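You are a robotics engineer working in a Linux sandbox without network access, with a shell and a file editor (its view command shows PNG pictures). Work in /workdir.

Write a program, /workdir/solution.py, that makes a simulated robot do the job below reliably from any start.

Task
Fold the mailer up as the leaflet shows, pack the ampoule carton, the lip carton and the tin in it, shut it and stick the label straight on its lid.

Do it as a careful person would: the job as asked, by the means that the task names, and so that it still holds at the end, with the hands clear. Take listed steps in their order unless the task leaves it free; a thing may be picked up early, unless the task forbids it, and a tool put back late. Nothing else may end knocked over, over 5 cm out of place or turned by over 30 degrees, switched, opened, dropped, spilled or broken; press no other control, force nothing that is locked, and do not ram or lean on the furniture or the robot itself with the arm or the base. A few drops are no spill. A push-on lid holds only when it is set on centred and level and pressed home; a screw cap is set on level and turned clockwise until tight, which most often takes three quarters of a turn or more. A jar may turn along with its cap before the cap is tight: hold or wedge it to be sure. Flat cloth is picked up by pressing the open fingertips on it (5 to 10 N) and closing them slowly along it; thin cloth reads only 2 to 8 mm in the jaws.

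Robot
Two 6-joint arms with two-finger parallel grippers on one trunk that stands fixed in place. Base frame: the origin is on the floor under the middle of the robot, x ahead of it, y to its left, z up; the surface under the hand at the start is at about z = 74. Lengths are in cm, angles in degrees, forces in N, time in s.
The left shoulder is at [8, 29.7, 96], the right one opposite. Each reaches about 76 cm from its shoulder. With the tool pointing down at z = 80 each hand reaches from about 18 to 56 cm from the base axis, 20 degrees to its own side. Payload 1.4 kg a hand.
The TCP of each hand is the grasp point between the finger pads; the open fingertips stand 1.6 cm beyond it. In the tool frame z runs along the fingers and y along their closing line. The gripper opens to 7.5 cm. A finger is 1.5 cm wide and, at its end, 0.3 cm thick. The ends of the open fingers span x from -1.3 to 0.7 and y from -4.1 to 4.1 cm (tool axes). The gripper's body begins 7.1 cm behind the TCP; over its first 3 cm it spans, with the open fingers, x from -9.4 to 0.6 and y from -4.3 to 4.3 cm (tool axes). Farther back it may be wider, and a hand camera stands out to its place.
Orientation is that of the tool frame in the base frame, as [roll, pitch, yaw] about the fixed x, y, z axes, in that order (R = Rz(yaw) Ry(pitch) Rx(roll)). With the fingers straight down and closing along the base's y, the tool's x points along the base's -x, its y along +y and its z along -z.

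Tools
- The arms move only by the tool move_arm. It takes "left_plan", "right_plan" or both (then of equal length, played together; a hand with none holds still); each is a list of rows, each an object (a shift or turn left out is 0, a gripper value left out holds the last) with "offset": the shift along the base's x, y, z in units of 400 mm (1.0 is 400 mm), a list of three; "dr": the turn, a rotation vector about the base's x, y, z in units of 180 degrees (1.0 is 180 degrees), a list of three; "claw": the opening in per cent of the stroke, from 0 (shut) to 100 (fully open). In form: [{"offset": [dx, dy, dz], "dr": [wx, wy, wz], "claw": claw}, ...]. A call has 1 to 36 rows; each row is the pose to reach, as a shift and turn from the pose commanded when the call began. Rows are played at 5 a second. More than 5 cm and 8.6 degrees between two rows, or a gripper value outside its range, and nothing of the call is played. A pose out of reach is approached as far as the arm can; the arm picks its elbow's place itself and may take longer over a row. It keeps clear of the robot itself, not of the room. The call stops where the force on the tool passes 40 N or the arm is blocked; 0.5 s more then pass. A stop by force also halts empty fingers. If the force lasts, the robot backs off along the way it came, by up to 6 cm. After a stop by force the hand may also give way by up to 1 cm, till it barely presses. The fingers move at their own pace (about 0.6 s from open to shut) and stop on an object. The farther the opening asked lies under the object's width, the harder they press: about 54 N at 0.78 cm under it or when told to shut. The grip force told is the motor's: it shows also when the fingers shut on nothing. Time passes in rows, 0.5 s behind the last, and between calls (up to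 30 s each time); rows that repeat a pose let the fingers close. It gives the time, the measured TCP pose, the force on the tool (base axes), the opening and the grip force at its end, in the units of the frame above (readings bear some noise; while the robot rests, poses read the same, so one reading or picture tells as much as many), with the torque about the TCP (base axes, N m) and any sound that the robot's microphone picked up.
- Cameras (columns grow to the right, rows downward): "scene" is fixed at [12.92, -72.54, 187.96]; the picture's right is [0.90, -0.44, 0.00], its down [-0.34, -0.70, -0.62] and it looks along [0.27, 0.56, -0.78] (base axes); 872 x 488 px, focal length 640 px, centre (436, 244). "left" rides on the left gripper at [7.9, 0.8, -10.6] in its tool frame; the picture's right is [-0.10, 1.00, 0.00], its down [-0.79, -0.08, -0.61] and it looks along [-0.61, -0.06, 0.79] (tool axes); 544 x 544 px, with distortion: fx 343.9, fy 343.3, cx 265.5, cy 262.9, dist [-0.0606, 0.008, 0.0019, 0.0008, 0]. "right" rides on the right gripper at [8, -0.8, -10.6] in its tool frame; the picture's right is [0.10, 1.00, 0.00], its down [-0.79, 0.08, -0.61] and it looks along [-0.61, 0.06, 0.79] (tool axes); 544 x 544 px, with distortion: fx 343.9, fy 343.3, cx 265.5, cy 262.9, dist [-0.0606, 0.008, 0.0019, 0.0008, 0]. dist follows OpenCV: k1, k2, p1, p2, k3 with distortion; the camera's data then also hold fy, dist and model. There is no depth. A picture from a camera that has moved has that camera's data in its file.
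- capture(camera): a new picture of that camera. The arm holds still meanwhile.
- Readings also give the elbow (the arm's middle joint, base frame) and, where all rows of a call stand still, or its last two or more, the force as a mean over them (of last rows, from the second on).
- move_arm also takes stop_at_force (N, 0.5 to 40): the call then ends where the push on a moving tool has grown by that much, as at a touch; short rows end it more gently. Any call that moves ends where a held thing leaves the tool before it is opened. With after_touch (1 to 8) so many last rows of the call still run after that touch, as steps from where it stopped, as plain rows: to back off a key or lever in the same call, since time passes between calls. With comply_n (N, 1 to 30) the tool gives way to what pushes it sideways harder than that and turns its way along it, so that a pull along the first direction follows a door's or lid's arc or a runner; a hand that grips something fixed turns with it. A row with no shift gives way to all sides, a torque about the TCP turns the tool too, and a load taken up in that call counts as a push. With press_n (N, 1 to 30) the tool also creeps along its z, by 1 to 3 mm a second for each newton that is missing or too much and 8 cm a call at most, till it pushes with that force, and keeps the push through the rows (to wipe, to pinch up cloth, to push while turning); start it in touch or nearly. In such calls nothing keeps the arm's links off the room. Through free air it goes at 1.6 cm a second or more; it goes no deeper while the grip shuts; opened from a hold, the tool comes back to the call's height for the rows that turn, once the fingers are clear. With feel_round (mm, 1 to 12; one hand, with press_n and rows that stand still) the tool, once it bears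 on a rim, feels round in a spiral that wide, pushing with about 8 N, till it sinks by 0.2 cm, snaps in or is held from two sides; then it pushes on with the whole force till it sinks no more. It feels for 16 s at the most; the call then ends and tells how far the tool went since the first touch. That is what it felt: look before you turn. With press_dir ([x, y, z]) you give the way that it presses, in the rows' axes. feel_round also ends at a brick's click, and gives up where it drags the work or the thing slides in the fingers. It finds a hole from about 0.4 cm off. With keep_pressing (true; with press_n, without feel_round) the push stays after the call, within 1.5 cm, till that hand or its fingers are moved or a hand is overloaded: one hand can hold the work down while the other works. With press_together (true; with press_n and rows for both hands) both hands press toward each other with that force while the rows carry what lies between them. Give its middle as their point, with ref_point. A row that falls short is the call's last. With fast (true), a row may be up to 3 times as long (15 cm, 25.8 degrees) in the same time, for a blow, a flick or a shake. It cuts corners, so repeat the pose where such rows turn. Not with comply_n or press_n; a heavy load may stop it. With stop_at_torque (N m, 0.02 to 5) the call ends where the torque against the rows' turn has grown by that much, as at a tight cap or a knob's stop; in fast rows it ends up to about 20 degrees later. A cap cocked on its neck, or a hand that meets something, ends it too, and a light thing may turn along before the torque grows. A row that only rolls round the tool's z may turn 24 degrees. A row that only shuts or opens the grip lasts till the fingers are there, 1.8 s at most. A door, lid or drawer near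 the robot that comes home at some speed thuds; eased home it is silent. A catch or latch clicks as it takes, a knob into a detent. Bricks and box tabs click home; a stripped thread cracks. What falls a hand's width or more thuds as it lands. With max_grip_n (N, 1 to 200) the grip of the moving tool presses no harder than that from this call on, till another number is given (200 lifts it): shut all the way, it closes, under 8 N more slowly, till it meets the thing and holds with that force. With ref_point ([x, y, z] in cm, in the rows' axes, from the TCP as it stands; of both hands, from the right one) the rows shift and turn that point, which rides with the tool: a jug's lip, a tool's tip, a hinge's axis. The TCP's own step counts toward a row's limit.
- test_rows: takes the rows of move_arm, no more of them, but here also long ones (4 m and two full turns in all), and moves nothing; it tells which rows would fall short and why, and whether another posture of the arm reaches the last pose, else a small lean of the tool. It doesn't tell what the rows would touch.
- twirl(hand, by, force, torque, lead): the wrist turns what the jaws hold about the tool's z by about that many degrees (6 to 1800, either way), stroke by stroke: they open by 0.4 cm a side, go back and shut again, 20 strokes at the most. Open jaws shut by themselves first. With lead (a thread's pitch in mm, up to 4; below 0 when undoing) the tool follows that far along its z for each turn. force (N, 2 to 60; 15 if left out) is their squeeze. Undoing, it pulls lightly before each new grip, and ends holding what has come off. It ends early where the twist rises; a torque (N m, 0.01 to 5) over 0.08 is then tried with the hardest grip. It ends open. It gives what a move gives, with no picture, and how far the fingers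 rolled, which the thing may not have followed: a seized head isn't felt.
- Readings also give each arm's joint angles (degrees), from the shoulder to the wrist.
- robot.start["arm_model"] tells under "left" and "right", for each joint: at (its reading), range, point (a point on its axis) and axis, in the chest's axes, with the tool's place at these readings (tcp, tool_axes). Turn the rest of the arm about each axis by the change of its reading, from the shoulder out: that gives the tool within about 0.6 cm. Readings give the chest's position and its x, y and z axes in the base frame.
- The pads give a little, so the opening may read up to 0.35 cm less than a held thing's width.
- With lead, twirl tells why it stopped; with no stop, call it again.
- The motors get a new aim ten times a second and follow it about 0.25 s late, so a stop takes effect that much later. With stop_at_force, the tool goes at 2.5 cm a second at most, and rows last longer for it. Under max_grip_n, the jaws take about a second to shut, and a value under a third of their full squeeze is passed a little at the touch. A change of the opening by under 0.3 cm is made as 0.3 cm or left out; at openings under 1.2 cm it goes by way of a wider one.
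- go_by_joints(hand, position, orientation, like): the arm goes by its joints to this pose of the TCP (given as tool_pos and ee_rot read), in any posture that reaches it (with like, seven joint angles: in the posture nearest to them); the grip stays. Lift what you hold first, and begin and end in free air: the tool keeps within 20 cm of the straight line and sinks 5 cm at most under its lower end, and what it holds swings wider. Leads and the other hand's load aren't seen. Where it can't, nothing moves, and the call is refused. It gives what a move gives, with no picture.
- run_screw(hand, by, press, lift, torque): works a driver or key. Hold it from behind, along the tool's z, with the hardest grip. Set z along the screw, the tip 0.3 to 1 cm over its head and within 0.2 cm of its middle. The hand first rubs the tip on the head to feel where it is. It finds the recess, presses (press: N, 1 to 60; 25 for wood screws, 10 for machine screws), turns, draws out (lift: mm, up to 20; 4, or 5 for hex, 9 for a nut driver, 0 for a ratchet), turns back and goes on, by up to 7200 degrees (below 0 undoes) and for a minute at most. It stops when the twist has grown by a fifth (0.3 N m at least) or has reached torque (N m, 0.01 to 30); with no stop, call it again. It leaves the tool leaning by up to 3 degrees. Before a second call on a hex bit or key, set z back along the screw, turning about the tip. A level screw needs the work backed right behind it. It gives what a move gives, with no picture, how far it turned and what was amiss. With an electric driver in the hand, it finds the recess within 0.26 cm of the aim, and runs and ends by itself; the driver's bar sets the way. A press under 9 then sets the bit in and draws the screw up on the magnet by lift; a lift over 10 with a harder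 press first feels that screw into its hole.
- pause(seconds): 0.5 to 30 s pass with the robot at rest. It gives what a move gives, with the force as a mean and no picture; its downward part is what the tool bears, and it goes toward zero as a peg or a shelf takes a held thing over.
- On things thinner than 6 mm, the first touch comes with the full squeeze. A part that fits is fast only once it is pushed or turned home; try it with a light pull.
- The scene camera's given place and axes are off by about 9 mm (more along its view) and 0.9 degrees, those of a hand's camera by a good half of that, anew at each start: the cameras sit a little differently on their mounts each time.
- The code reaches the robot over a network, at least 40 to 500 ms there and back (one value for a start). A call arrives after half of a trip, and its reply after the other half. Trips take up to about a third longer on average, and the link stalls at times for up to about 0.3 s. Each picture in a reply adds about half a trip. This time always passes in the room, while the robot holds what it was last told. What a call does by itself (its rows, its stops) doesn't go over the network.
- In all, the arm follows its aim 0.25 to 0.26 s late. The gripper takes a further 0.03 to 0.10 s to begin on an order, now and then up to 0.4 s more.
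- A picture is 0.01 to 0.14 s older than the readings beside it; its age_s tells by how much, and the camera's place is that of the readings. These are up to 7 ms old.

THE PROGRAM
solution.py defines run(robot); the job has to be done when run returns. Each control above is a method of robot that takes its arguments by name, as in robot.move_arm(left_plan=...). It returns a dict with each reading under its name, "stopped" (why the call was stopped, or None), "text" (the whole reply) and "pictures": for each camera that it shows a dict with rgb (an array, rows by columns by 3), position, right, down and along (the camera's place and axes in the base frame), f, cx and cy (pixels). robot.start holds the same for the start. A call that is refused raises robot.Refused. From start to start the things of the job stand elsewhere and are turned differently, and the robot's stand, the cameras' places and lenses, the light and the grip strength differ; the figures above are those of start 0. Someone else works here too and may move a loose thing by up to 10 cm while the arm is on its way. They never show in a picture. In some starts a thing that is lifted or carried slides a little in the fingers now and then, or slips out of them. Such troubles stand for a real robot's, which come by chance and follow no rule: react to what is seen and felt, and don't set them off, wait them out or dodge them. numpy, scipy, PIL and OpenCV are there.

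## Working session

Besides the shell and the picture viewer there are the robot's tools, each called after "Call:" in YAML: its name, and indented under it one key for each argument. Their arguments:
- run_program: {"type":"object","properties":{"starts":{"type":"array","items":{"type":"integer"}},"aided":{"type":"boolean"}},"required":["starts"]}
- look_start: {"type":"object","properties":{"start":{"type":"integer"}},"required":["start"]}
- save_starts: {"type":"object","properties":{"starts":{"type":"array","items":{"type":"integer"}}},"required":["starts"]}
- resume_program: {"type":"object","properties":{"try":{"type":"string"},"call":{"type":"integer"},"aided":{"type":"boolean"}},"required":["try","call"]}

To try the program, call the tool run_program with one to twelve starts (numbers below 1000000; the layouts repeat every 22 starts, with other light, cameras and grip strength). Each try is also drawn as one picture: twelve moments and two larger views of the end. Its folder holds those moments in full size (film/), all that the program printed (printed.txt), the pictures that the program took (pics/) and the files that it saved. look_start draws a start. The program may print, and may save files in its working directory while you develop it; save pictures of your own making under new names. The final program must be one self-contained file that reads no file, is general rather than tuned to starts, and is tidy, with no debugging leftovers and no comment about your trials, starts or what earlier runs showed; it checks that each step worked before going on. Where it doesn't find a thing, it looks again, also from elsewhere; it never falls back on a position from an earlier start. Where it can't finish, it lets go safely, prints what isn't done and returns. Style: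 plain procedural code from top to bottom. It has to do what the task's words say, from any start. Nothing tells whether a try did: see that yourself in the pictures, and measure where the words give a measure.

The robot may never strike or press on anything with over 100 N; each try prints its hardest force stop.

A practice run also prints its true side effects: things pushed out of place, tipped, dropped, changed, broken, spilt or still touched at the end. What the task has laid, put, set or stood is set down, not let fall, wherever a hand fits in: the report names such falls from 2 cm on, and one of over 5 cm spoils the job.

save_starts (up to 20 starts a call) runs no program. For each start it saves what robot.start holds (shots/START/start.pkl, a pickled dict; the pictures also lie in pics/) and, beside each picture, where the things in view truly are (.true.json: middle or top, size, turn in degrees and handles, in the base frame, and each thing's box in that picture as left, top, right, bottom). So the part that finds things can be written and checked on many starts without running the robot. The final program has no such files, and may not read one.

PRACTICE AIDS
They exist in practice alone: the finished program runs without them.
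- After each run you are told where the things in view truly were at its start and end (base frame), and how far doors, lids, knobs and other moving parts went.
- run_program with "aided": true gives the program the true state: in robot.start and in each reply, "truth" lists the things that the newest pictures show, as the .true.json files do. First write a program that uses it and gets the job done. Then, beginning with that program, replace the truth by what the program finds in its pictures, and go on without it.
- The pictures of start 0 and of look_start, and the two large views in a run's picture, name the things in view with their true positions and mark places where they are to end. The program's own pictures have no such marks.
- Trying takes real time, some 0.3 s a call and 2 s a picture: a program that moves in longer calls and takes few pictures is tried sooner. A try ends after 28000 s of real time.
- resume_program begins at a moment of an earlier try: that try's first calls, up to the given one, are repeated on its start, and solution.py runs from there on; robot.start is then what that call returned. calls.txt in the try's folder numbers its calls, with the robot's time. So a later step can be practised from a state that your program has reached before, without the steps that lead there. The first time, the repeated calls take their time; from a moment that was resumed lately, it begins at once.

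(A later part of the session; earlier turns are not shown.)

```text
start 8: the program ran to its end; ended at 817 s after 458 calls; force stops 2, the hardest at 41 N; side effects: none; picture: runs/078_start8/film.png
truly, at the start (base frame, cm): mailer middle [34.8, 1.2, 74.1], turned -107.0 degrees; ampoule carton middle [50.0, 38.9, 75.2], turned -83.0 degrees; mailer inside top [35.2, 1.0, 74.3], turned -107.0 degrees; lip carton middle [32.0, 37.4, 75.2], turned -83.0 degrees; tin middle [39.3, 38.0, 75.2], turned -85.0 degrees; label middle [41.4, -33.4, 81.5], turned -70.0 degrees; mailer front wall middle [26.1, 3.8, 74.1], turned to 0.0 degrees (shut 90.0, open 0.0); mailer right front ear middle [22.6, -8.2, 74.1], turned to -0.0 degrees (shut 90.0, open 0.0); goods tray middle [42.5, 38.3, 74.6], turned -85.0 degrees; mailer right outer wall middle [30.8, -12.0, 74.1], turned to -0.0 degrees (shut 90.0, open 0.0); mailer right wall top middle [29.7, -15.6, 74.1], turned to 0.0 degrees (shut 90.0, open 0.0); mailer left inner wall middle [40.9, 21.4, 74.1], turned to 0.0 degrees (shut 90.0, open 0.0); mailer back wall middle [43.5, -1.5, 74.1], turned to -0.0 degrees (shut 90.0, open 0.0); mailer right back ear middle [39.7, -13.4, 74.1], turned to 0.0 degrees (shut 90.0, open 0.0); mailer left wall top middle [39.8, 17.9, 74.1], turned to 0.0 degrees (shut 90.0, open 0.0); mailer right inner wall middle [28.7, -19.1, 74.1], turned to 0.0 degrees (shut 90.0, open 0.0)
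truly, at the end (base frame, cm): mailer middle [33.9, 16.7, 74.1], turned -90.0 degrees; ampoule carton middle [50.0, 38.9, 75.2], turned -83.0 degrees; mailer inside top [34.3, 16.7, 74.3], turned -90.0 degrees; lip carton middle [32.0, 37.4, 75.2], turned -83.0 degrees; tin middle [39.3, 38.0, 75.2], turned -85.0 degrees; label middle [41.4, -33.3, 81.5], turned -70.0 degrees; mailer left inner wall middle [34.0, 28.2, 81.6], turned to 63.0 degrees (shut 90.0, open 0.0); mailer left wall top middle [34.0, 31.2, 79.8], turned to 39.0 degrees (shut 90.0, open 0.0); mailer left front ear middle [30.3, 26.7, 77.8], turned to 89.5 degrees (shut 90.0, open 0.0); mailer left outer wall middle [34.0, 29.1, 76.8], turned to 51.3 degrees (shut 90.0, open 0.0); mailer left back ear middle [40.2, 27.0, 78.2], turned to 81.3 degrees (shut 90.0, open 0.0); mailer front wall middle [27.7, 16.7, 77.5], turned to 80.6 degrees (shut 90.0, open 0.0); mailer left lid wing middle [48.5, 28.3, 82.7], turned to 0.1 degrees (shut 90.0, open 0.0); label feeder middle [45.5, -31.9, 77.7], turned -70.0 degrees; mailer lid middle [48.4, 16.5, 82.7], turned to -1.0 degrees (shut 90.0, open 0.0); mailer back wall middle [42.0, 16.6, 76.5], turned to 44.3 degrees (shut 90.0, open 0.0)
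truly, parts that move: mailer front wall turns from 90 (shut) to 0 (open) degrees: 0 at the start, 0 to 160.9 on the way, 80.6 at the end; mailer right front ear turns from 90 (shut) to 0 (open) degrees: -0 at the start, -76.3 to 172 on the way, 88.9 at the end; mailer right outer wall turns from 90 (shut) to 0 (open) degrees: -0 at the start, -0 to 0.6 on the way, 0 at the end; mailer right wall top turns from 90 (shut) to 0 (open) degrees: 0 at the start, -0.1 to 0.6 on the way, 0.6 at the end; mailer left inner wall turns from 90 (shut) to 0 (open) degrees: 0 at the start, -0.1 to 111.7 on the way, 63 at the end; mailer back wall turns from 90 (shut) to 0 (open) degrees: -0 at the start, -0.2 to 88 on the way, 44.3 at the end; mailer right back ear turns from 90 (shut) to 0 (open) degrees: 0 at the start, 0 to 172 on the way, 75.5 at the end; mailer left wall top turns from 90 (shut) to 0 (open) degrees: 0 at the start, -0.1 to 81 on the way, 39 at the end
Trying again, as the tabs of the left wall did not click home.
Trying again, as the mailer is not as expected.
Trying again, as the mailer is not as expected.
Stopped, as it took too many steps. Not done: folding the mailer, packing, shutting the lid, sticking the label on.

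start 10: the program ran to its end; ended at 738 s after 365 calls; force stops 6, the hardest at 40 N; side effects: none; picture: runs/078_start10/film.png
truly, at the start (base frame, cm): mailer middle [41.5, 10.0, 74.1], turned 138.0 degrees; ampoule carton middle [49.7, 43.6, 75.2], turned -85.0 degrees; mailer inside top [41.2, 9.7, 74.3], turned 138.0 degrees; lip carton middle [31.7, 42.7, 75.2], turned -85.0 degrees; tin middle [39.0, 43.0, 75.2], turned -87.0 degrees; label middle [41.8, -27.6, 81.5], turned -81.0 degrees; label feeder middle [46.1, -27.0, 77.7], turned -81.0 degrees; mailer right front ear middle [38.3, 25.0, 74.1], turned to -0.0 degrees (shut 90.0, open 0.0); mailer right inner wall middle [25.9, 24.3, 74.1], turned to 0.0 degrees (shut 90.0, open 0.0); mailer right wall top middle [28.6, 21.8, 74.1], turned to 0.0 degrees (shut 90.0, open 0.0); mailer right outer wall middle [31.3, 19.3, 74.1], turned to -0.0 degrees (shut 90.0, open 0.0); goods tray middle [42.2, 43.2, 74.6], turned -87.0 degrees; mailer right back ear middle [26.2, 11.9, 74.1], turned to 0.0 degrees (shut 90.0, open 0.0); mailer front wall middle [47.6, 16.7, 74.1], turned to 0.0 degrees (shut 90.0, open 0.0); mailer left lid wing middle [38.0, -11.1, 74.1], turned to 0.0 degrees (shut 90.0, open 0.0); mailer tuck flap middle [23.6, -9.5, 74.1], turned to -0.0 degrees (shut 90.0, open 0.0)
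truly, at the end (base frame, cm): mailer middle [33.7, 7.7, 78.1], turned -104.0 degrees; ampoule carton middle [49.7, 43.6, 75.2], turned -85.0 degrees; mailer inside top [34.1, 7.6, 77.9], turned -104.0 degrees; lip carton middle [31.7, 42.7, 75.2], turned -85.0 degrees; tin middle [39.0, 43.0, 75.2], turned -87.0 degrees; label middle [46.1, -26.1, 81.5], turned -104.0 degrees; mailer left front ear middle [36.1, 17.4, 83.1], turned to 89.3 degrees (shut 90.0, open 0.0); mailer left wall top middle [41.1, 20.9, 82.1], turned to 37.5 degrees (shut 90.0, open 0.0); mailer left inner wall middle [41.5, 17.6, 83.4], turned to 65.8 degrees (shut 90.0, open 0.0); mailer left outer wall middle [38.5, 19.3, 80.0], turned to 51.1 degrees (shut 90.0, open 0.0); mailer front wall middle [31.7, 8.2, 84.7], turned to 83.1 degrees (shut 90.0, open 0.0); mailer right inner wall middle [28.6, -12.9, 78.3], turned to 1.0 degrees (shut 90.0, open 0.0); mailer right wall top middle [29.4, -9.3, 78.2], turned to 1.0 degrees (shut 90.0, open 0.0); mailer left back ear middle [43.3, 15.7, 76.7], turned to 87.3 degrees (shut 90.0, open 0.0); label feeder middle [50.3, -27.1, 77.7], turned -104.0 degrees; mailer right outer wall middle [30.3, -5.7, 78.1], turned to 0.2 degrees (shut 90.0, open 0.0)
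truly, parts that move: mailer right front ear turns from 90 (shut) to 0 (open) degrees: -0 at the start, -76 to 172 on the way, 91.5 at the end; mailer right inner wall turns from 90 (shut) to 0 (open) degrees: 0 at the start, -0.2 to 1 on the way, 1 at the end; mailer right wall top turns from 90 (shut) to 0 (open) degrees: 0 at the start, -0.2 to 1 on the way, 1 at the end; mailer right outer wall turns from 90 (shut) to 0 (open) degrees: -0 at the start, -0 to 0.7 on the way, 0.2 at the end; mailer right back ear turns from 90 (shut) to 0 (open) degrees: 0 at the start, 0 to 172 on the way, 78.5 at the end; mailer front wall turns from 90 (shut) to 0 (open) degrees: 0 at the start, 0 to 160.9 on the way, 83.1 at the end; mailer left lid wing turns from 90 (shut) to 0 (open) degrees: 0 at the start, 0 to 0.2 on the way, 0.2 at the end; mailer tuck flap turns from 90 (shut) to 0 (open) degrees: -0 at the start, -0 to 0.1 on the way, 0 at the end
Trying again, as a hand was stopped on its way.
Trying again, as the tabs of the left wall did not click home.
Trying again, as the mailer is not to be seen.
Stopped, as the mailer is not to be seen. Not done: folding the mailer, packing, shutting the lid, sticking the label on.

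start 11: the program ran to its end; ended at 978 s after 557 calls; force stops 2, the hardest at 40 N; side effects: none; picture: runs/078_start11/film.png
truly, at the start (base frame, cm): mailer middle [47.5, 4.0, 74.1], turned 141.0 degrees; ampoule carton middle [37.2, 31.7, 75.2], turned 149.0 degrees; mailer inside top [47.3, 3.7, 74.3], turned 141.0 degrees; lip carton middle [46.8, 46.8, 75.2], turned 149.0 degrees; tin middle [42.9, 40.7, 75.2], turned 147.0 degrees; label middle [47.3, -34.1, 81.5], turned -83.0 degrees; mailer right inner wall middle [31.0, 17.3, 74.1], turned to 0.0 degrees (shut 90.0, open 0.0); mailer right wall top middle [33.9, 15.0, 74.1], turned to 0.0 degrees (shut 90.0, open 0.0); label feeder middle [51.5, -33.5, 77.7], turned -83.0 degrees; mailer right outer wall middle [36.8, 12.6, 74.1], turned to -0.0 degrees (shut 90.0, open 0.0); mailer right front ear middle [43.3, 18.8, 74.1], turned to -0.0 degrees (shut 90.0, open 0.0); goods tray middle [41.2, 38.0, 74.6], turned 147.0 degrees; mailer tuck flap middle [31.0, -16.6, 74.1], turned to -0.0 degrees (shut 90.0, open 0.0); mailer right back ear middle [32.2, 4.9, 74.1], turned to 0.0 degrees (shut 90.0, open 0.0); mailer left lid wing middle [45.5, -17.3, 74.1], turned to 0.0 degrees (shut 90.0, open 0.0); mailer lid middle [36.3, -10.0, 74.1], turned to -0.0 degrees (shut 90.0, open 0.0)
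truly, at the end (base frame, cm): label middle [38.1, -2.5, 80.9], turned -89.0 degrees; mailer left wall top middle [37.8, 10.2, 81.0], turned to 78.6 degrees (shut 90.0, open 0.0); mailer right wall top middle [38.4, -9.9, 81.0], turned to 88.0 degrees (shut 90.0, open 0.0); mailer right front ear middle [35.2, -9.9, 77.4], turned to 89.5 degrees (shut 90.0, open 0.0); mailer left inner wall middle [37.8, 9.8, 77.7], turned to 100.6 degrees (shut 90.0, open 0.0); mailer right outer wall middle [38.4, -10.2, 77.6], turned to 89.6 degrees (shut 90.0, open 0.0); goods tray middle [41.3, 39.2, 74.6], turned 146.0 degrees; mailer right inner wall middle [38.4, -9.5, 77.6], turned to 91.4 degrees (shut 90.0, open 0.0); mailer right lid wing middle [38.5, -8.5, 78.3], turned to 103.2 degrees (shut 90.0, open 0.0); label feeder middle [51.5, -33.5, 77.7], turned -83.0 degrees; mailer lid middle [38.1, 0.2, 80.7], turned to 91.2 degrees (shut 90.0, open 0.0); mailer front wall middle [32.4, 0.0, 77.5], turned to 89.3 degrees (shut 90.0, open 0.0); mailer tuck flap middle [32.7, 0.0, 77.4], turned to 88.4 degrees (shut 90.0, open 0.0); mailer back wall middle [43.7, 0.3, 77.6], turned to 91.1 degrees (shut 90.0, open 0.0)
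truly, parts that move: mailer right inner wall turns from 90 (shut) to 0 (open) degrees: 0 at the start, -0.4 to 102.5 on the way, 91.4 at the end; mailer right wall top turns from 90 (shut) to 0 (open) degrees: 0 at the start, -0.6 to 89.4 on the way, 88 at the end; mailer right outer wall turns from 90 (shut) to 0 (open) degrees: -0 at the start, -0 to 90.4 on the way, 89.6 at the end; mailer right front ear turns from 90 (shut) to 0 (open) degrees: -0 at the start, -75.5 to 172 on the way, 89.5 at the end; mailer tuck flap turns from 90 (shut) to 0 (open) degrees: -0 at the start, -0 to 128.5 on the way, 88.4 at the end; mailer right back ear turns from 90 (shut) to 0 (open) degrees: 0 at the start, -0.1 to 172 on the way, 89.5 at the end; mailer left lid wing turns from 90 (shut) to 0 (open) degrees: 0 at the start, 0 to 172 on the way, 90.6 at the end; mailer lid turns from 90 (shut) to 0 (open) degrees: -0 at the start, -2.1 to 91.5 on the way, 91.2 at the end
Trying again, as the left wing did not fold over.

start 12: the program ran to its end; ended at 667 s after 397 calls; force stops 0; side effects: gift ampoule is still touched; picture: runs/078_start12/film.png
truly, at the start (base frame, cm): mailer middle [47.5, 3.6, 74.1], turned -51.0 degrees; ampoule carton middle [58.2, 39.4, 75.2], turned -93.0 degrees; mailer inside top [47.8, 3.8, 74.3], turned -51.0 degrees; lip carton middle [40.3, 41.0, 75.2], turned -93.0 degrees; tin middle [47.6, 40.3, 75.2], turned -95.0 degrees; label middle [55.8, -28.7, 81.5], turned -79.0 degrees; mailer front wall middle [40.5, -2.1, 74.1], turned to 0.0 degrees (shut 90.0, open 0.0); mailer left front ear middle [32.7, 7.6, 74.1], turned to -0.0 degrees (shut 90.0, open 0.0); mailer right front ear middle [48.5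, -11.8, 74.1], turned to -0.0 degrees (shut 90.0, open 0.0); mailer left outer wall middle [38.9, 14.2, 74.1], turned to -0.0 degrees (shut 90.0, open 0.0); mailer left wall top middle [36.5, 17.1, 74.1], turned to -0.0 degrees (shut 90.0, open 0.0); mailer left inner wall middle [34.2, 20.0, 74.1], turned to 0.0 degrees (shut 90.0, open 0.0); mailer right outer wall middle [56.2, -7.1, 74.1], turned to -0.0 degrees (shut 90.0, open 0.0); mailer left back ear middle [46.6, 18.9, 74.1], turned to 0.0 degrees (shut 90.0, open 0.0); mailer back wall middle [54.6, 9.3, 74.1], turned to -0.0 degrees (shut 90.0, open 0.0); mailer right wall top middle [58.6, -10.0, 74.1], turned to 0.0 degrees (shut 90.0, open 0.0)
truly, at the end (base frame, cm): mailer middle [39.1, 2.7, 74.1], turned -90.0 degrees; ampoule carton middle [30.9, 26.8, 93.3], turned -90.0 degrees; mailer inside top [39.5, 2.7, 74.3], turned -90.0 degrees; lip carton middle [40.3, 41.0, 75.2], turned -93.0 degrees; tin middle [47.6, 40.3, 75.2], turned -95.0 degrees; label middle [55.8, -28.7, 81.5], turned -79.0 degrees; mailer left lid wing middle [44.9, 14.4, 86.4], turned to 0.4 degrees (shut 90.0, open 0.0); mailer left wall top middle [39.1, 12.7, 81.0], turned to 87.1 degrees (shut 90.0, open 0.0); mailer left front ear middle [35.9, 12.7, 77.4], turned to 89.5 degrees (shut 90.0, open 0.0); mailer left inner wall middle [39.1, 12.3, 77.6], turned to 92.3 degrees (shut 90.0, open 0.0); mailer right lid wing middle [44.8, -9.1, 86.4], turned to 1.1 degrees (shut 90.0, open 0.0); mailer right wall top middle [39.1, -7.4, 81.0], turned to 89.2 degrees (shut 90.0, open 0.0); mailer tuck flap middle [45.0, 2.6, 95.0], turned to 0.0 degrees (shut 90.0, open 0.0); mailer right outer wall middle [39.1, -7.7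, 77.6], turned to 89.6 degrees (shut 90.0, open 0.0); mailer right inner wall middle [39.1, -7.0, 77.6], turned to 90.2 degrees (shut 90.0, open 0.0); mailer right back ear middle [42.2, -7.4, 77.4], turned to 89.5 degrees (shut 90.0, open 0.0)
truly, parts that move: mailer front wall turns from 90 (shut) to 0 (open) degrees: 0 at the start, -0.1 to 160.2 on the way, 89.3 at the end; mailer left front ear turns from 90 (shut) to 0 (open) degrees: -0 at the start, -73.1 to 172 on the way, 89.5 at the end; mailer right front ear turns from 90 (shut) to 0 (open) degrees: -0 at the start, -73.1 to 172 on the way, 89.5 at the end; mailer left outer wall turns from 90 (shut) to 0 (open) degrees: -0 at the start, -0 to 90.2 on the way, 89.6 at the end; mailer left wall top turns from 90 (shut) to 0 (open) degrees: -0 at the start, -0 to 89.4 on the way, 87.1 at the end; mailer left inner wall turns from 90 (shut) to 0 (open) degrees: 0 at the start, 0 to 106.4 on the way, 92.3 at the end; mailer right outer wall turns from 90 (shut) to 0 (open) degrees: -0 at the start, -0 to 90.3 on the way, 89.6 at the end; mailer left back ear turns from 90 (shut) to 0 (open) degrees: 0 at the start, 0 to 172 on the way, 89.5 at the end
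Trying again, as the mailer is not as expected.
Trying again, as the mailer is not as expected.
Trying again, as the mailer is not as expected.
Stopped, as the mailer is not as expected. Not done: packing, shutting the lid, sticking the label on.

start 14: the program ran to its end; ended at 853 s after 496 calls; force stops 3, the hardest at 41 N; side effects: none; picture: runs/078_start14/film.png
truly, at the start (base frame, cm): mailer middle [34.9, -8.5, 74.1], turned -114.0 degrees; ampoule carton middle [49.5, 23.5, 75.2], turned -88.0 degrees; mailer inside top [35.2, -8.6, 74.3], turned -114.0 degrees; lip carton middle [31.5, 23.5, 75.2], turned -88.0 degrees; tin middle [38.8, 23.5, 75.2], turned -90.0 degrees; label middle [42.3, -46.7, 81.5], turned -100.0 degrees; mailer right outer wall middle [29.2, -21.0, 74.1], turned to -0.0 degrees (shut 90.0, open 0.0); mailer right front ear middle [21.6, -16.2, 74.1], turned to -0.0 degrees (shut 90.0, open 0.0); mailer front wall middle [26.6, -4.8, 74.1], turned to 0.0 degrees (shut 90.0, open 0.0); mailer right wall top middle [27.7, -24.4, 74.1], turned to 0.0 degrees (shut 90.0, open 0.0); mailer right back ear middle [37.9, -23.5, 74.1], turned to 0.0 degrees (shut 90.0, open 0.0); mailer back wall middle [43.1, -12.2, 74.1], turned to -0.0 degrees (shut 90.0, open 0.0); mailer left front ear middle [31.8, 6.6, 74.1], turned to -0.0 degrees (shut 90.0, open 0.0); mailer right inner wall middle [26.2, -27.8, 74.1], turned to 0.0 degrees (shut 90.0, open 0.0); goods tray middle [42.0, 23.5, 74.6], turned -90.0 degrees; mailer left inner wall middle [43.5, 10.9, 74.1], turned to 0.0 degrees (shut 90.0, open 0.0)
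truly, at the end (base frame, cm): label middle [37.8, -3.9, 80.9], turned -92.0 degrees; mailer right wall top middle [38.1, -11.7, 81.0], turned to 88.7 degrees (shut 90.0, open 0.0); mailer right front ear middle [35.0, -11.7, 77.4], turned to 89.5 degrees (shut 90.0, open 0.0); mailer right outer wall middle [38.1, -12.1, 77.6], turned to 89.6 degrees (shut 90.0, open 0.0); goods tray middle [42.0, 23.5, 74.6], turned -90.0 degrees; mailer right inner wall middle [38.2, -11.4, 77.6], turned to 90.7 degrees (shut 90.0, open 0.0); mailer right lid wing middle [38.3, -10.3, 78.3], turned to 103.2 degrees (shut 90.0, open 0.0); mailer left wall top middle [38.5, 8.3, 81.0], turned to 84.8 degrees (shut 90.0, open 0.0); mailer left inner wall middle [38.5, 7.9, 77.7], turned to 94.6 degrees (shut 90.0, open 0.0); mailer lid middle [38.3, -1.7, 80.7], turned to 91.3 degrees (shut 90.0, open 0.0); mailer front wall middle [32.6, -1.6, 77.5], turned to 89.3 degrees (shut 90.0, open 0.0); mailer tuck flap middle [32.9, -1.6, 77.4], turned to 88.3 degrees (shut 90.0, open 0.0); label feeder middle [46.5, -47.5, 77.7], turned -100.0 degrees; mailer back wall middle [43.9, -1.8, 77.6], turned to 91.1 degrees (shut 90.0, open 0.0)
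truly, parts that move: mailer right outer wall turns from 90 (shut) to 0 (open) degrees: -0 at the start, -0 to 90.4 on the way, 89.6 at the end; mailer right front ear turns from 90 (shut) to 0 (open) degrees: -0 at the start, -76.8 to 172 on the way, 89.5 at the end; mailer front wall turns from 90 (shut) to 0 (open) degrees: 0 at the start, 0 to 161 on the way, 89.3 at the end; mailer right wall top turns from 90 (shut) to 0 (open) degrees: 0 at the start, 0 to 90.5 on the way, 88.7 at the end; mailer right back ear turns from 90 (shut) to 0 (open) degrees: 0 at the start, 0 to 172 on the way, 89.5 at the end; mailer back wall turns from 90 (shut) to 0 (open) degrees: -0 at the start, -0.1 to 91.1 on the way, 91.1 at the end; mailer left front ear turns from 90 (shut) to 0 (open) degrees: -0 at the start, -76.8 to 172 on the way, 89.5 at the end; mailer right inner wall turns from 90 (shut) to 0 (open) degrees: 0 at the start, 0 to 110 on the way, 90.7 at the end
Trying again, as the lip carton is not seen to lie well in the box.

start 15: the program ran to its end; ended at 1003 s after 551 calls; force stops 0; side effects: none; picture: runs/078_start15/film.png
truly, at the start (base frame, cm): mailer middle [39.1, -0.8, 74.1], turned -144.0 degrees; ampoule carton middle [49.5, 33.5, 75.2], turned -88.0 degrees; mailer inside top [39.3, -1.1, 74.3], turned -144.0 degrees; lip carton middle [31.5, 33.5, 75.2], turned -88.0 degrees; tin middle [38.8, 33.5, 75.2], turned -90.0 degrees; label middle [41.0, -38.1, 81.5], turned -79.0 degrees; label feeder middle [45.2, -37.3, 77.7], turned -79.0 degrees; goods tray middle [42.0, 33.5, 74.6], turned -90.0 degrees; mailer right lid wing middle [40.2, -22.2, 74.1], turned to 0.0 degrees (shut 90.0, open 0.0); mailer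 left front ear middle [43.9, 13.8, 74.1], turned to -0.0 degrees (shut 90.0, open 0.0); mailer front wall middle [33.7, 6.5, 74.1], turned to 0.0 degrees (shut 90.0, open 0.0); mailer right back ear middle [34.2, -15.4, 74.1], turned to 0.0 degrees (shut 90.0, open 0.0); mailer right inner wall middle [22.0, -13.3, 74.1], turned to 0.0 degrees (shut 90.0, open 0.0); mailer left outer wall middle [50.2, 7.3, 74.1], turned to -0.0 degrees (shut 90.0, open 0.0); mailer right front ear middle [23.7, -1.0, 74.1], turned to -0.0 degrees (shut 90.0, open 0.0); mailer right wall top middle [24.9, -11.1, 74.1], turned to 0.0 degrees (shut 90.0, open 0.0)
truly, at the end (base frame, cm): label middle [36.7, -2.6, 80.9], turned -87.0 degrees; mailer right wall top middle [37.6, -10.1, 81.0], turned to 89.4 degrees (shut 90.0, open 0.0); mailer left wall top middle [36.3, 9.9, 81.0], turned to 86.0 degrees (shut 90.0, open 0.0); goods tray middle [42.2, 33.5, 74.6], turned -90.0 degrees; mailer right front ear middle [34.4, -10.3, 77.4], turned to 89.5 degrees (shut 90.0, open 0.0); mailer right outer wall middle [37.6, -10.5, 77.6], turned to 89.6 degrees (shut 90.0, open 0.0); mailer left outer wall middle [36.3, 10.2, 77.6], turned to 89.6 degrees (shut 90.0, open 0.0); label feeder middle [45.2, -37.3, 77.7], turned -79.0 degrees; mailer right inner wall middle [37.6, -9.7, 77.6], turned to 90.0 degrees (shut 90.0, open 0.0); mailer left inner wall middle [36.3, 9.5, 77.7], turned to 93.4 degrees (shut 90.0, open 0.0); mailer right lid wing middle [37.7, -8.7, 78.3], turned to 103.2 degrees (shut 90.0, open 0.0); mailer lid middle [37.0, -0.1, 80.7], turned to 91.4 degrees (shut 90.0, open 0.0); mailer front wall middle [31.3, -0.5, 77.5], turned to 89.3 degrees (shut 90.0,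 open 0.0); mailer tuck flap middle [31.6, -0.5, 77.4], turned to 88.2 degrees (shut 90.0, open 0.0); mailer back wall middle [42.5, 0.2, 77.6], turned to 91.0 degrees (shut 90.0, open 0.0)
truly, parts that move: mailer right lid wing turns from 90 (shut) to 0 (open) degrees: 0 at the start, 0 to 172 on the way, 103.2 at the end; mailer left front ear turns from 90 (shut) to 0 (open) degrees: -0 at the start, -74.3 to 172 on the way, 89.5 at the end; mailer front wall turns from 90 (shut) to 0 (open) degrees: 0 at the start, 0 to 160.5 on the way, 89.3 at the end; mailer right back ear turns from 90 (shut) to 0 (open) degrees: 0 at the start, 0 to 172 on the way, 89.5 at the end; mailer right inner wall turns from 90 (shut) to 0 (open) degrees: 0 at the start, 0 to 109.3 on the way, 90 at the end; mailer left outer wall turns from 90 (shut) to 0 (open) degrees: -0 at the start, -0.1 to 90.4 on the way, 89.6 at the end; mailer right front ear turns from 90 (shut) to 0 (open) degrees: -0 at the start, -74.3 to 172 on the way, 89.5 at the end; mailer right wall top turns from 90 (shut) to 0 (open) degrees: 0 at the start, 0 to 90.3 on the way, 89.4 at the end
Trying again, as the lip carton is not seen to lie well in the box.
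Trying again, as the left wing did not fold over.
```

```bash
cd /workdir
dev/lg 078_start1/ 2>/dev/null | head -1; grep -v "fit . ok" runs/078_start1/log.txt | cut -c1-200 | sed -n 8,62p
```

```text
runs/078_start1/solution.py
#15 cap l 40.7,-3.7,-99 t0 
#16 cap r 40.7,-3.7,-99 t0 
#19 cap l 40.7,-3.7,-99 t0 
#20 cap r 40.7,-3.7,-99 t0 
   fit l BAD sh 0.28 st 0.54 n473 cam 0.1 0.3 M 40.3 -3.6 -99 (d -0.4 0.1 0.4)
   label True [ 46.58 -42.95 -90.82] [ 47.  -42.6 -90. ]
== 020_fold_front_wall t=34.3
  drag [ 40.3   -3.94 -98.72] -> [ 38.5  -7.  -90. ] room [1.5 2.5 2.7 2.7 3.5]
#23 cap l 40.7,-3.7,-99 t0 
#24 cap r 40.7,-3.7,-99 t0 
#25 drag l tip 16.9 -7.5 1.6 err 0.1 -0.2 -0.0 F -0 -1 2 g0.0 | 40.7,-3.7,-99 t0 
#25 drag r tip 16.9 7.2 1.6 err 0.1 -0.1 0.1 F -0 0 3 g0.0 | 40.7,-3.7,-99 t0 
#26 drag l tip 16.9 -7.5 0.1 err 0.1 -0.1 -0.0 F -1 -2 7 g0.0 | 40.7,-3.7,-99 t0 
#26 drag r tip 16.9 7.2 -0.0 err 0.1 -0.1 -0.1 F 1 -4 6 g0.0 | 40.7,-3.7,-99 t0 
#27 drag l tip 10.9 -11.9 1.5 err -0.0 0.4 0.4 F -2 3 -1 g0.0 | 38.2,-7.0,-89 t0 
#27 drag r tip 19.4 8.6 1.0 err 0.2 -0.0 -0.1 F -1 1 -4 g0.0 | 38.2,-7.0,-89 t0 
#28 drag l tip 16.9 -7.3 10.3 err 0.1 0.0 0.3 F 1 -2 -4 g0.0 | 38.2,-7.0,-89 t0 
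#28 drag r tip 16.8 7.3 10.2 err 0.0 -0.1 0.1 F -0 4 -3 g0.0 | 38.2,-7.0,-89 t0 
#29 cap l 38.2,-7.0,-89 t0 
#30 cap r 38.2,-7.0,-89 t0 
#33 cap l 38.2,-7.0,-89 t0 
#34 hold_down l tip 8.7 4.8 2.5 err 0.3 0.1 0.1 F -2 3 1 g0.0 | 38.2,-7.0,-89 t0 
#35 hold_down l tip 8.8 4.0 0.1 err 0.4 -0.7 -0.5 F -2 2 22 g0.0 | 38.2,-7.0,-89 t0 
#36 cap r 38.2,-7.0,-89 t0 
#37 pry_front_wall r tip -5.4 -11.0 1.5 err -0.1 -0.1 -0.1 F 5 -2 1 g6.0 | 38.2,-7.0,-89 t0 
#38 pry_front_wall r tip -5.6 -11.1 0.6 err -0.3 -0.2 0.2 F -1 2 11 g5.98 | 38.2,-7.0,-89 t0 
#39 pry_front_wall r tip -5.4 -9.3 0.8 err -0.1 0.3 0.2 F 4 -11 6 g6.06 | 38.2,-7.0,-89 t0 
#40 pry_front_wall r tip -5.8 -9.0 1.5 err 0.3 0.3 0.1 F -3 -4 1 g6.06 | 38.4,-7.2,-88 t0 fw:5
#41 pry_front_wall r tip -4.9 -8.9 5.1 err 1.2 -2.9 -1.6 F 5 -15 -0 g3.3 | 39.2,-7.4,-84 t9 bw:9 fw:17 low:2
#42 pry_front_wall r tip -5.4 -11.0 9.8 err -0.1 -0.0 0.2 F -2 0 -4 g5.96 | 39.0,-7.4,-85 t0 
#43 cap r 39.0,-7.4,-85 t0 
#44 pry_front_wall r tip -4.6 -11.2 1.3 err 0.2 -0.1 -0.1 F 4 -3 2 g5.96 | 39.0,-7.4,-85 t0 
#45 pry_front_wall r tip -4.7 -11.3 0.4 err 0.1 -0.2 0.2 F -2 2 11 g5.94 | 39.0,-7.4,-85 t0 
#46 pry_front_wall r tip -4.6 -9.7 0.5 err 0.2 0.1 0.1 F 2 -12 6 g6.02 | 39.0,-7.4,-85 t0 
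#47 pry_front_wall r tip -5.7 -9.1 1.5 err 0.4 0.4 0.1 F -1 -5 1 g6.02 | 39.1,-7.4,-84 t0 fw:7
#48 pry_front_wall r tip -4.8 -8.5 5.5 err 1.2 -2.2 -1.2 F 5 -12 -1 g3.22 | 39.8,-7.6,-81 t6 bw:6 fw:33 low:2
#49 pry_front_wall r tip -4.7 -11.0 9.5 err 0.0 0.1 0.1 F -0 -1 -2 g6.02 | 39.7,-7.6,-81 t0 fw:20
#50 cap r 39.7,-7.6,-81 t0 fw:20
#51 fold_front_wall r tip -3.6 -14.0 2.5 err -0.0 -0.3 -0.1 F -0 0 3 g0.0 | 39.7,-7.6,-81 t0 fw:20
   TEXT stopped in row 18 (right hand): the force on the tool passed its limit at 43 N (the readings are from after the stop); the commanded pose is now the measured one [] [2.7, 0.2, 0.6] [1.0, 1.4, 
   TEXT stopped in row 4 (right hand): the force on the tool passed its limit at 56 N (the readings are from after the stop); the commanded pose is now the measured one [] [1.9, 0.2, 2.4] [-2.3, -0.8,
   TEXT stopped in row 4 (right hand): the force on the tool passed its limit at 56 N (the readings are from after the stop); the commanded pose is now the measured one [] [-0.6, 0.9, 1.5] [-1.9, 0.1,
#54 fold_front_wall r tip -0.7 -11.4 0.3 err 2.9 -10.6 -1.1 F -0 -2 3 g0.02 | 42.4,-7.5,-70 t0 fw:15
PRINT Trying again, as a hand was stopped on its way.
#55 back_off l tip 8.3 5.1 0.8 err 0.3 0.0 -0.2 F 0 -0 0 g0.0 | 43.3,-7.4,-70 t0 fw:16
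#55 back_off r tip -0.7 -10.7 0.4 err 0.0 0.7 0.1 F 0 -1 5 g1.84 | 43.3,-7.4,-70 t0 fw:16
#56 back_off l tip 8.7 4.6 9.1 err 0.7 -0.4 -0.9 F -0 -1 -2 g0.0 | 43.3,-7.4,-70 t0 fw:16
#57 back_off r tip 2.2 -11.2 10.7 err -0.1 1.4 -0.0 F -1 -1 -2 g1.82 | 43.3,-7.4,-70 t0 fw:16
#59 true_up l tip 41.8 -0.4 25.5 err 0.4 -0.5 -0.5 F 0 -3 -3 g7.5 | 43.3,-7.4,-70 t0 fw:16
#61 true_up r tip 24.1 -9.8 25.9 err 0.3 0.5 -0.1 F 1 4 2 g7.5 | 43.3,-7.4,-70 t0 fw:16
#62 cap l 43.3,-7.4,-70 t0 fw:16
#63 cap r 43.3,-7.4,-70 t0 fw:16
#66 cap l 43.3,-7.4,-70 t0 fw:16
#67 cap r 43.3,-7.4,-70 t0 fw:16
#70 cap l 43.3,-7.4,-70 t0 fw:16
```

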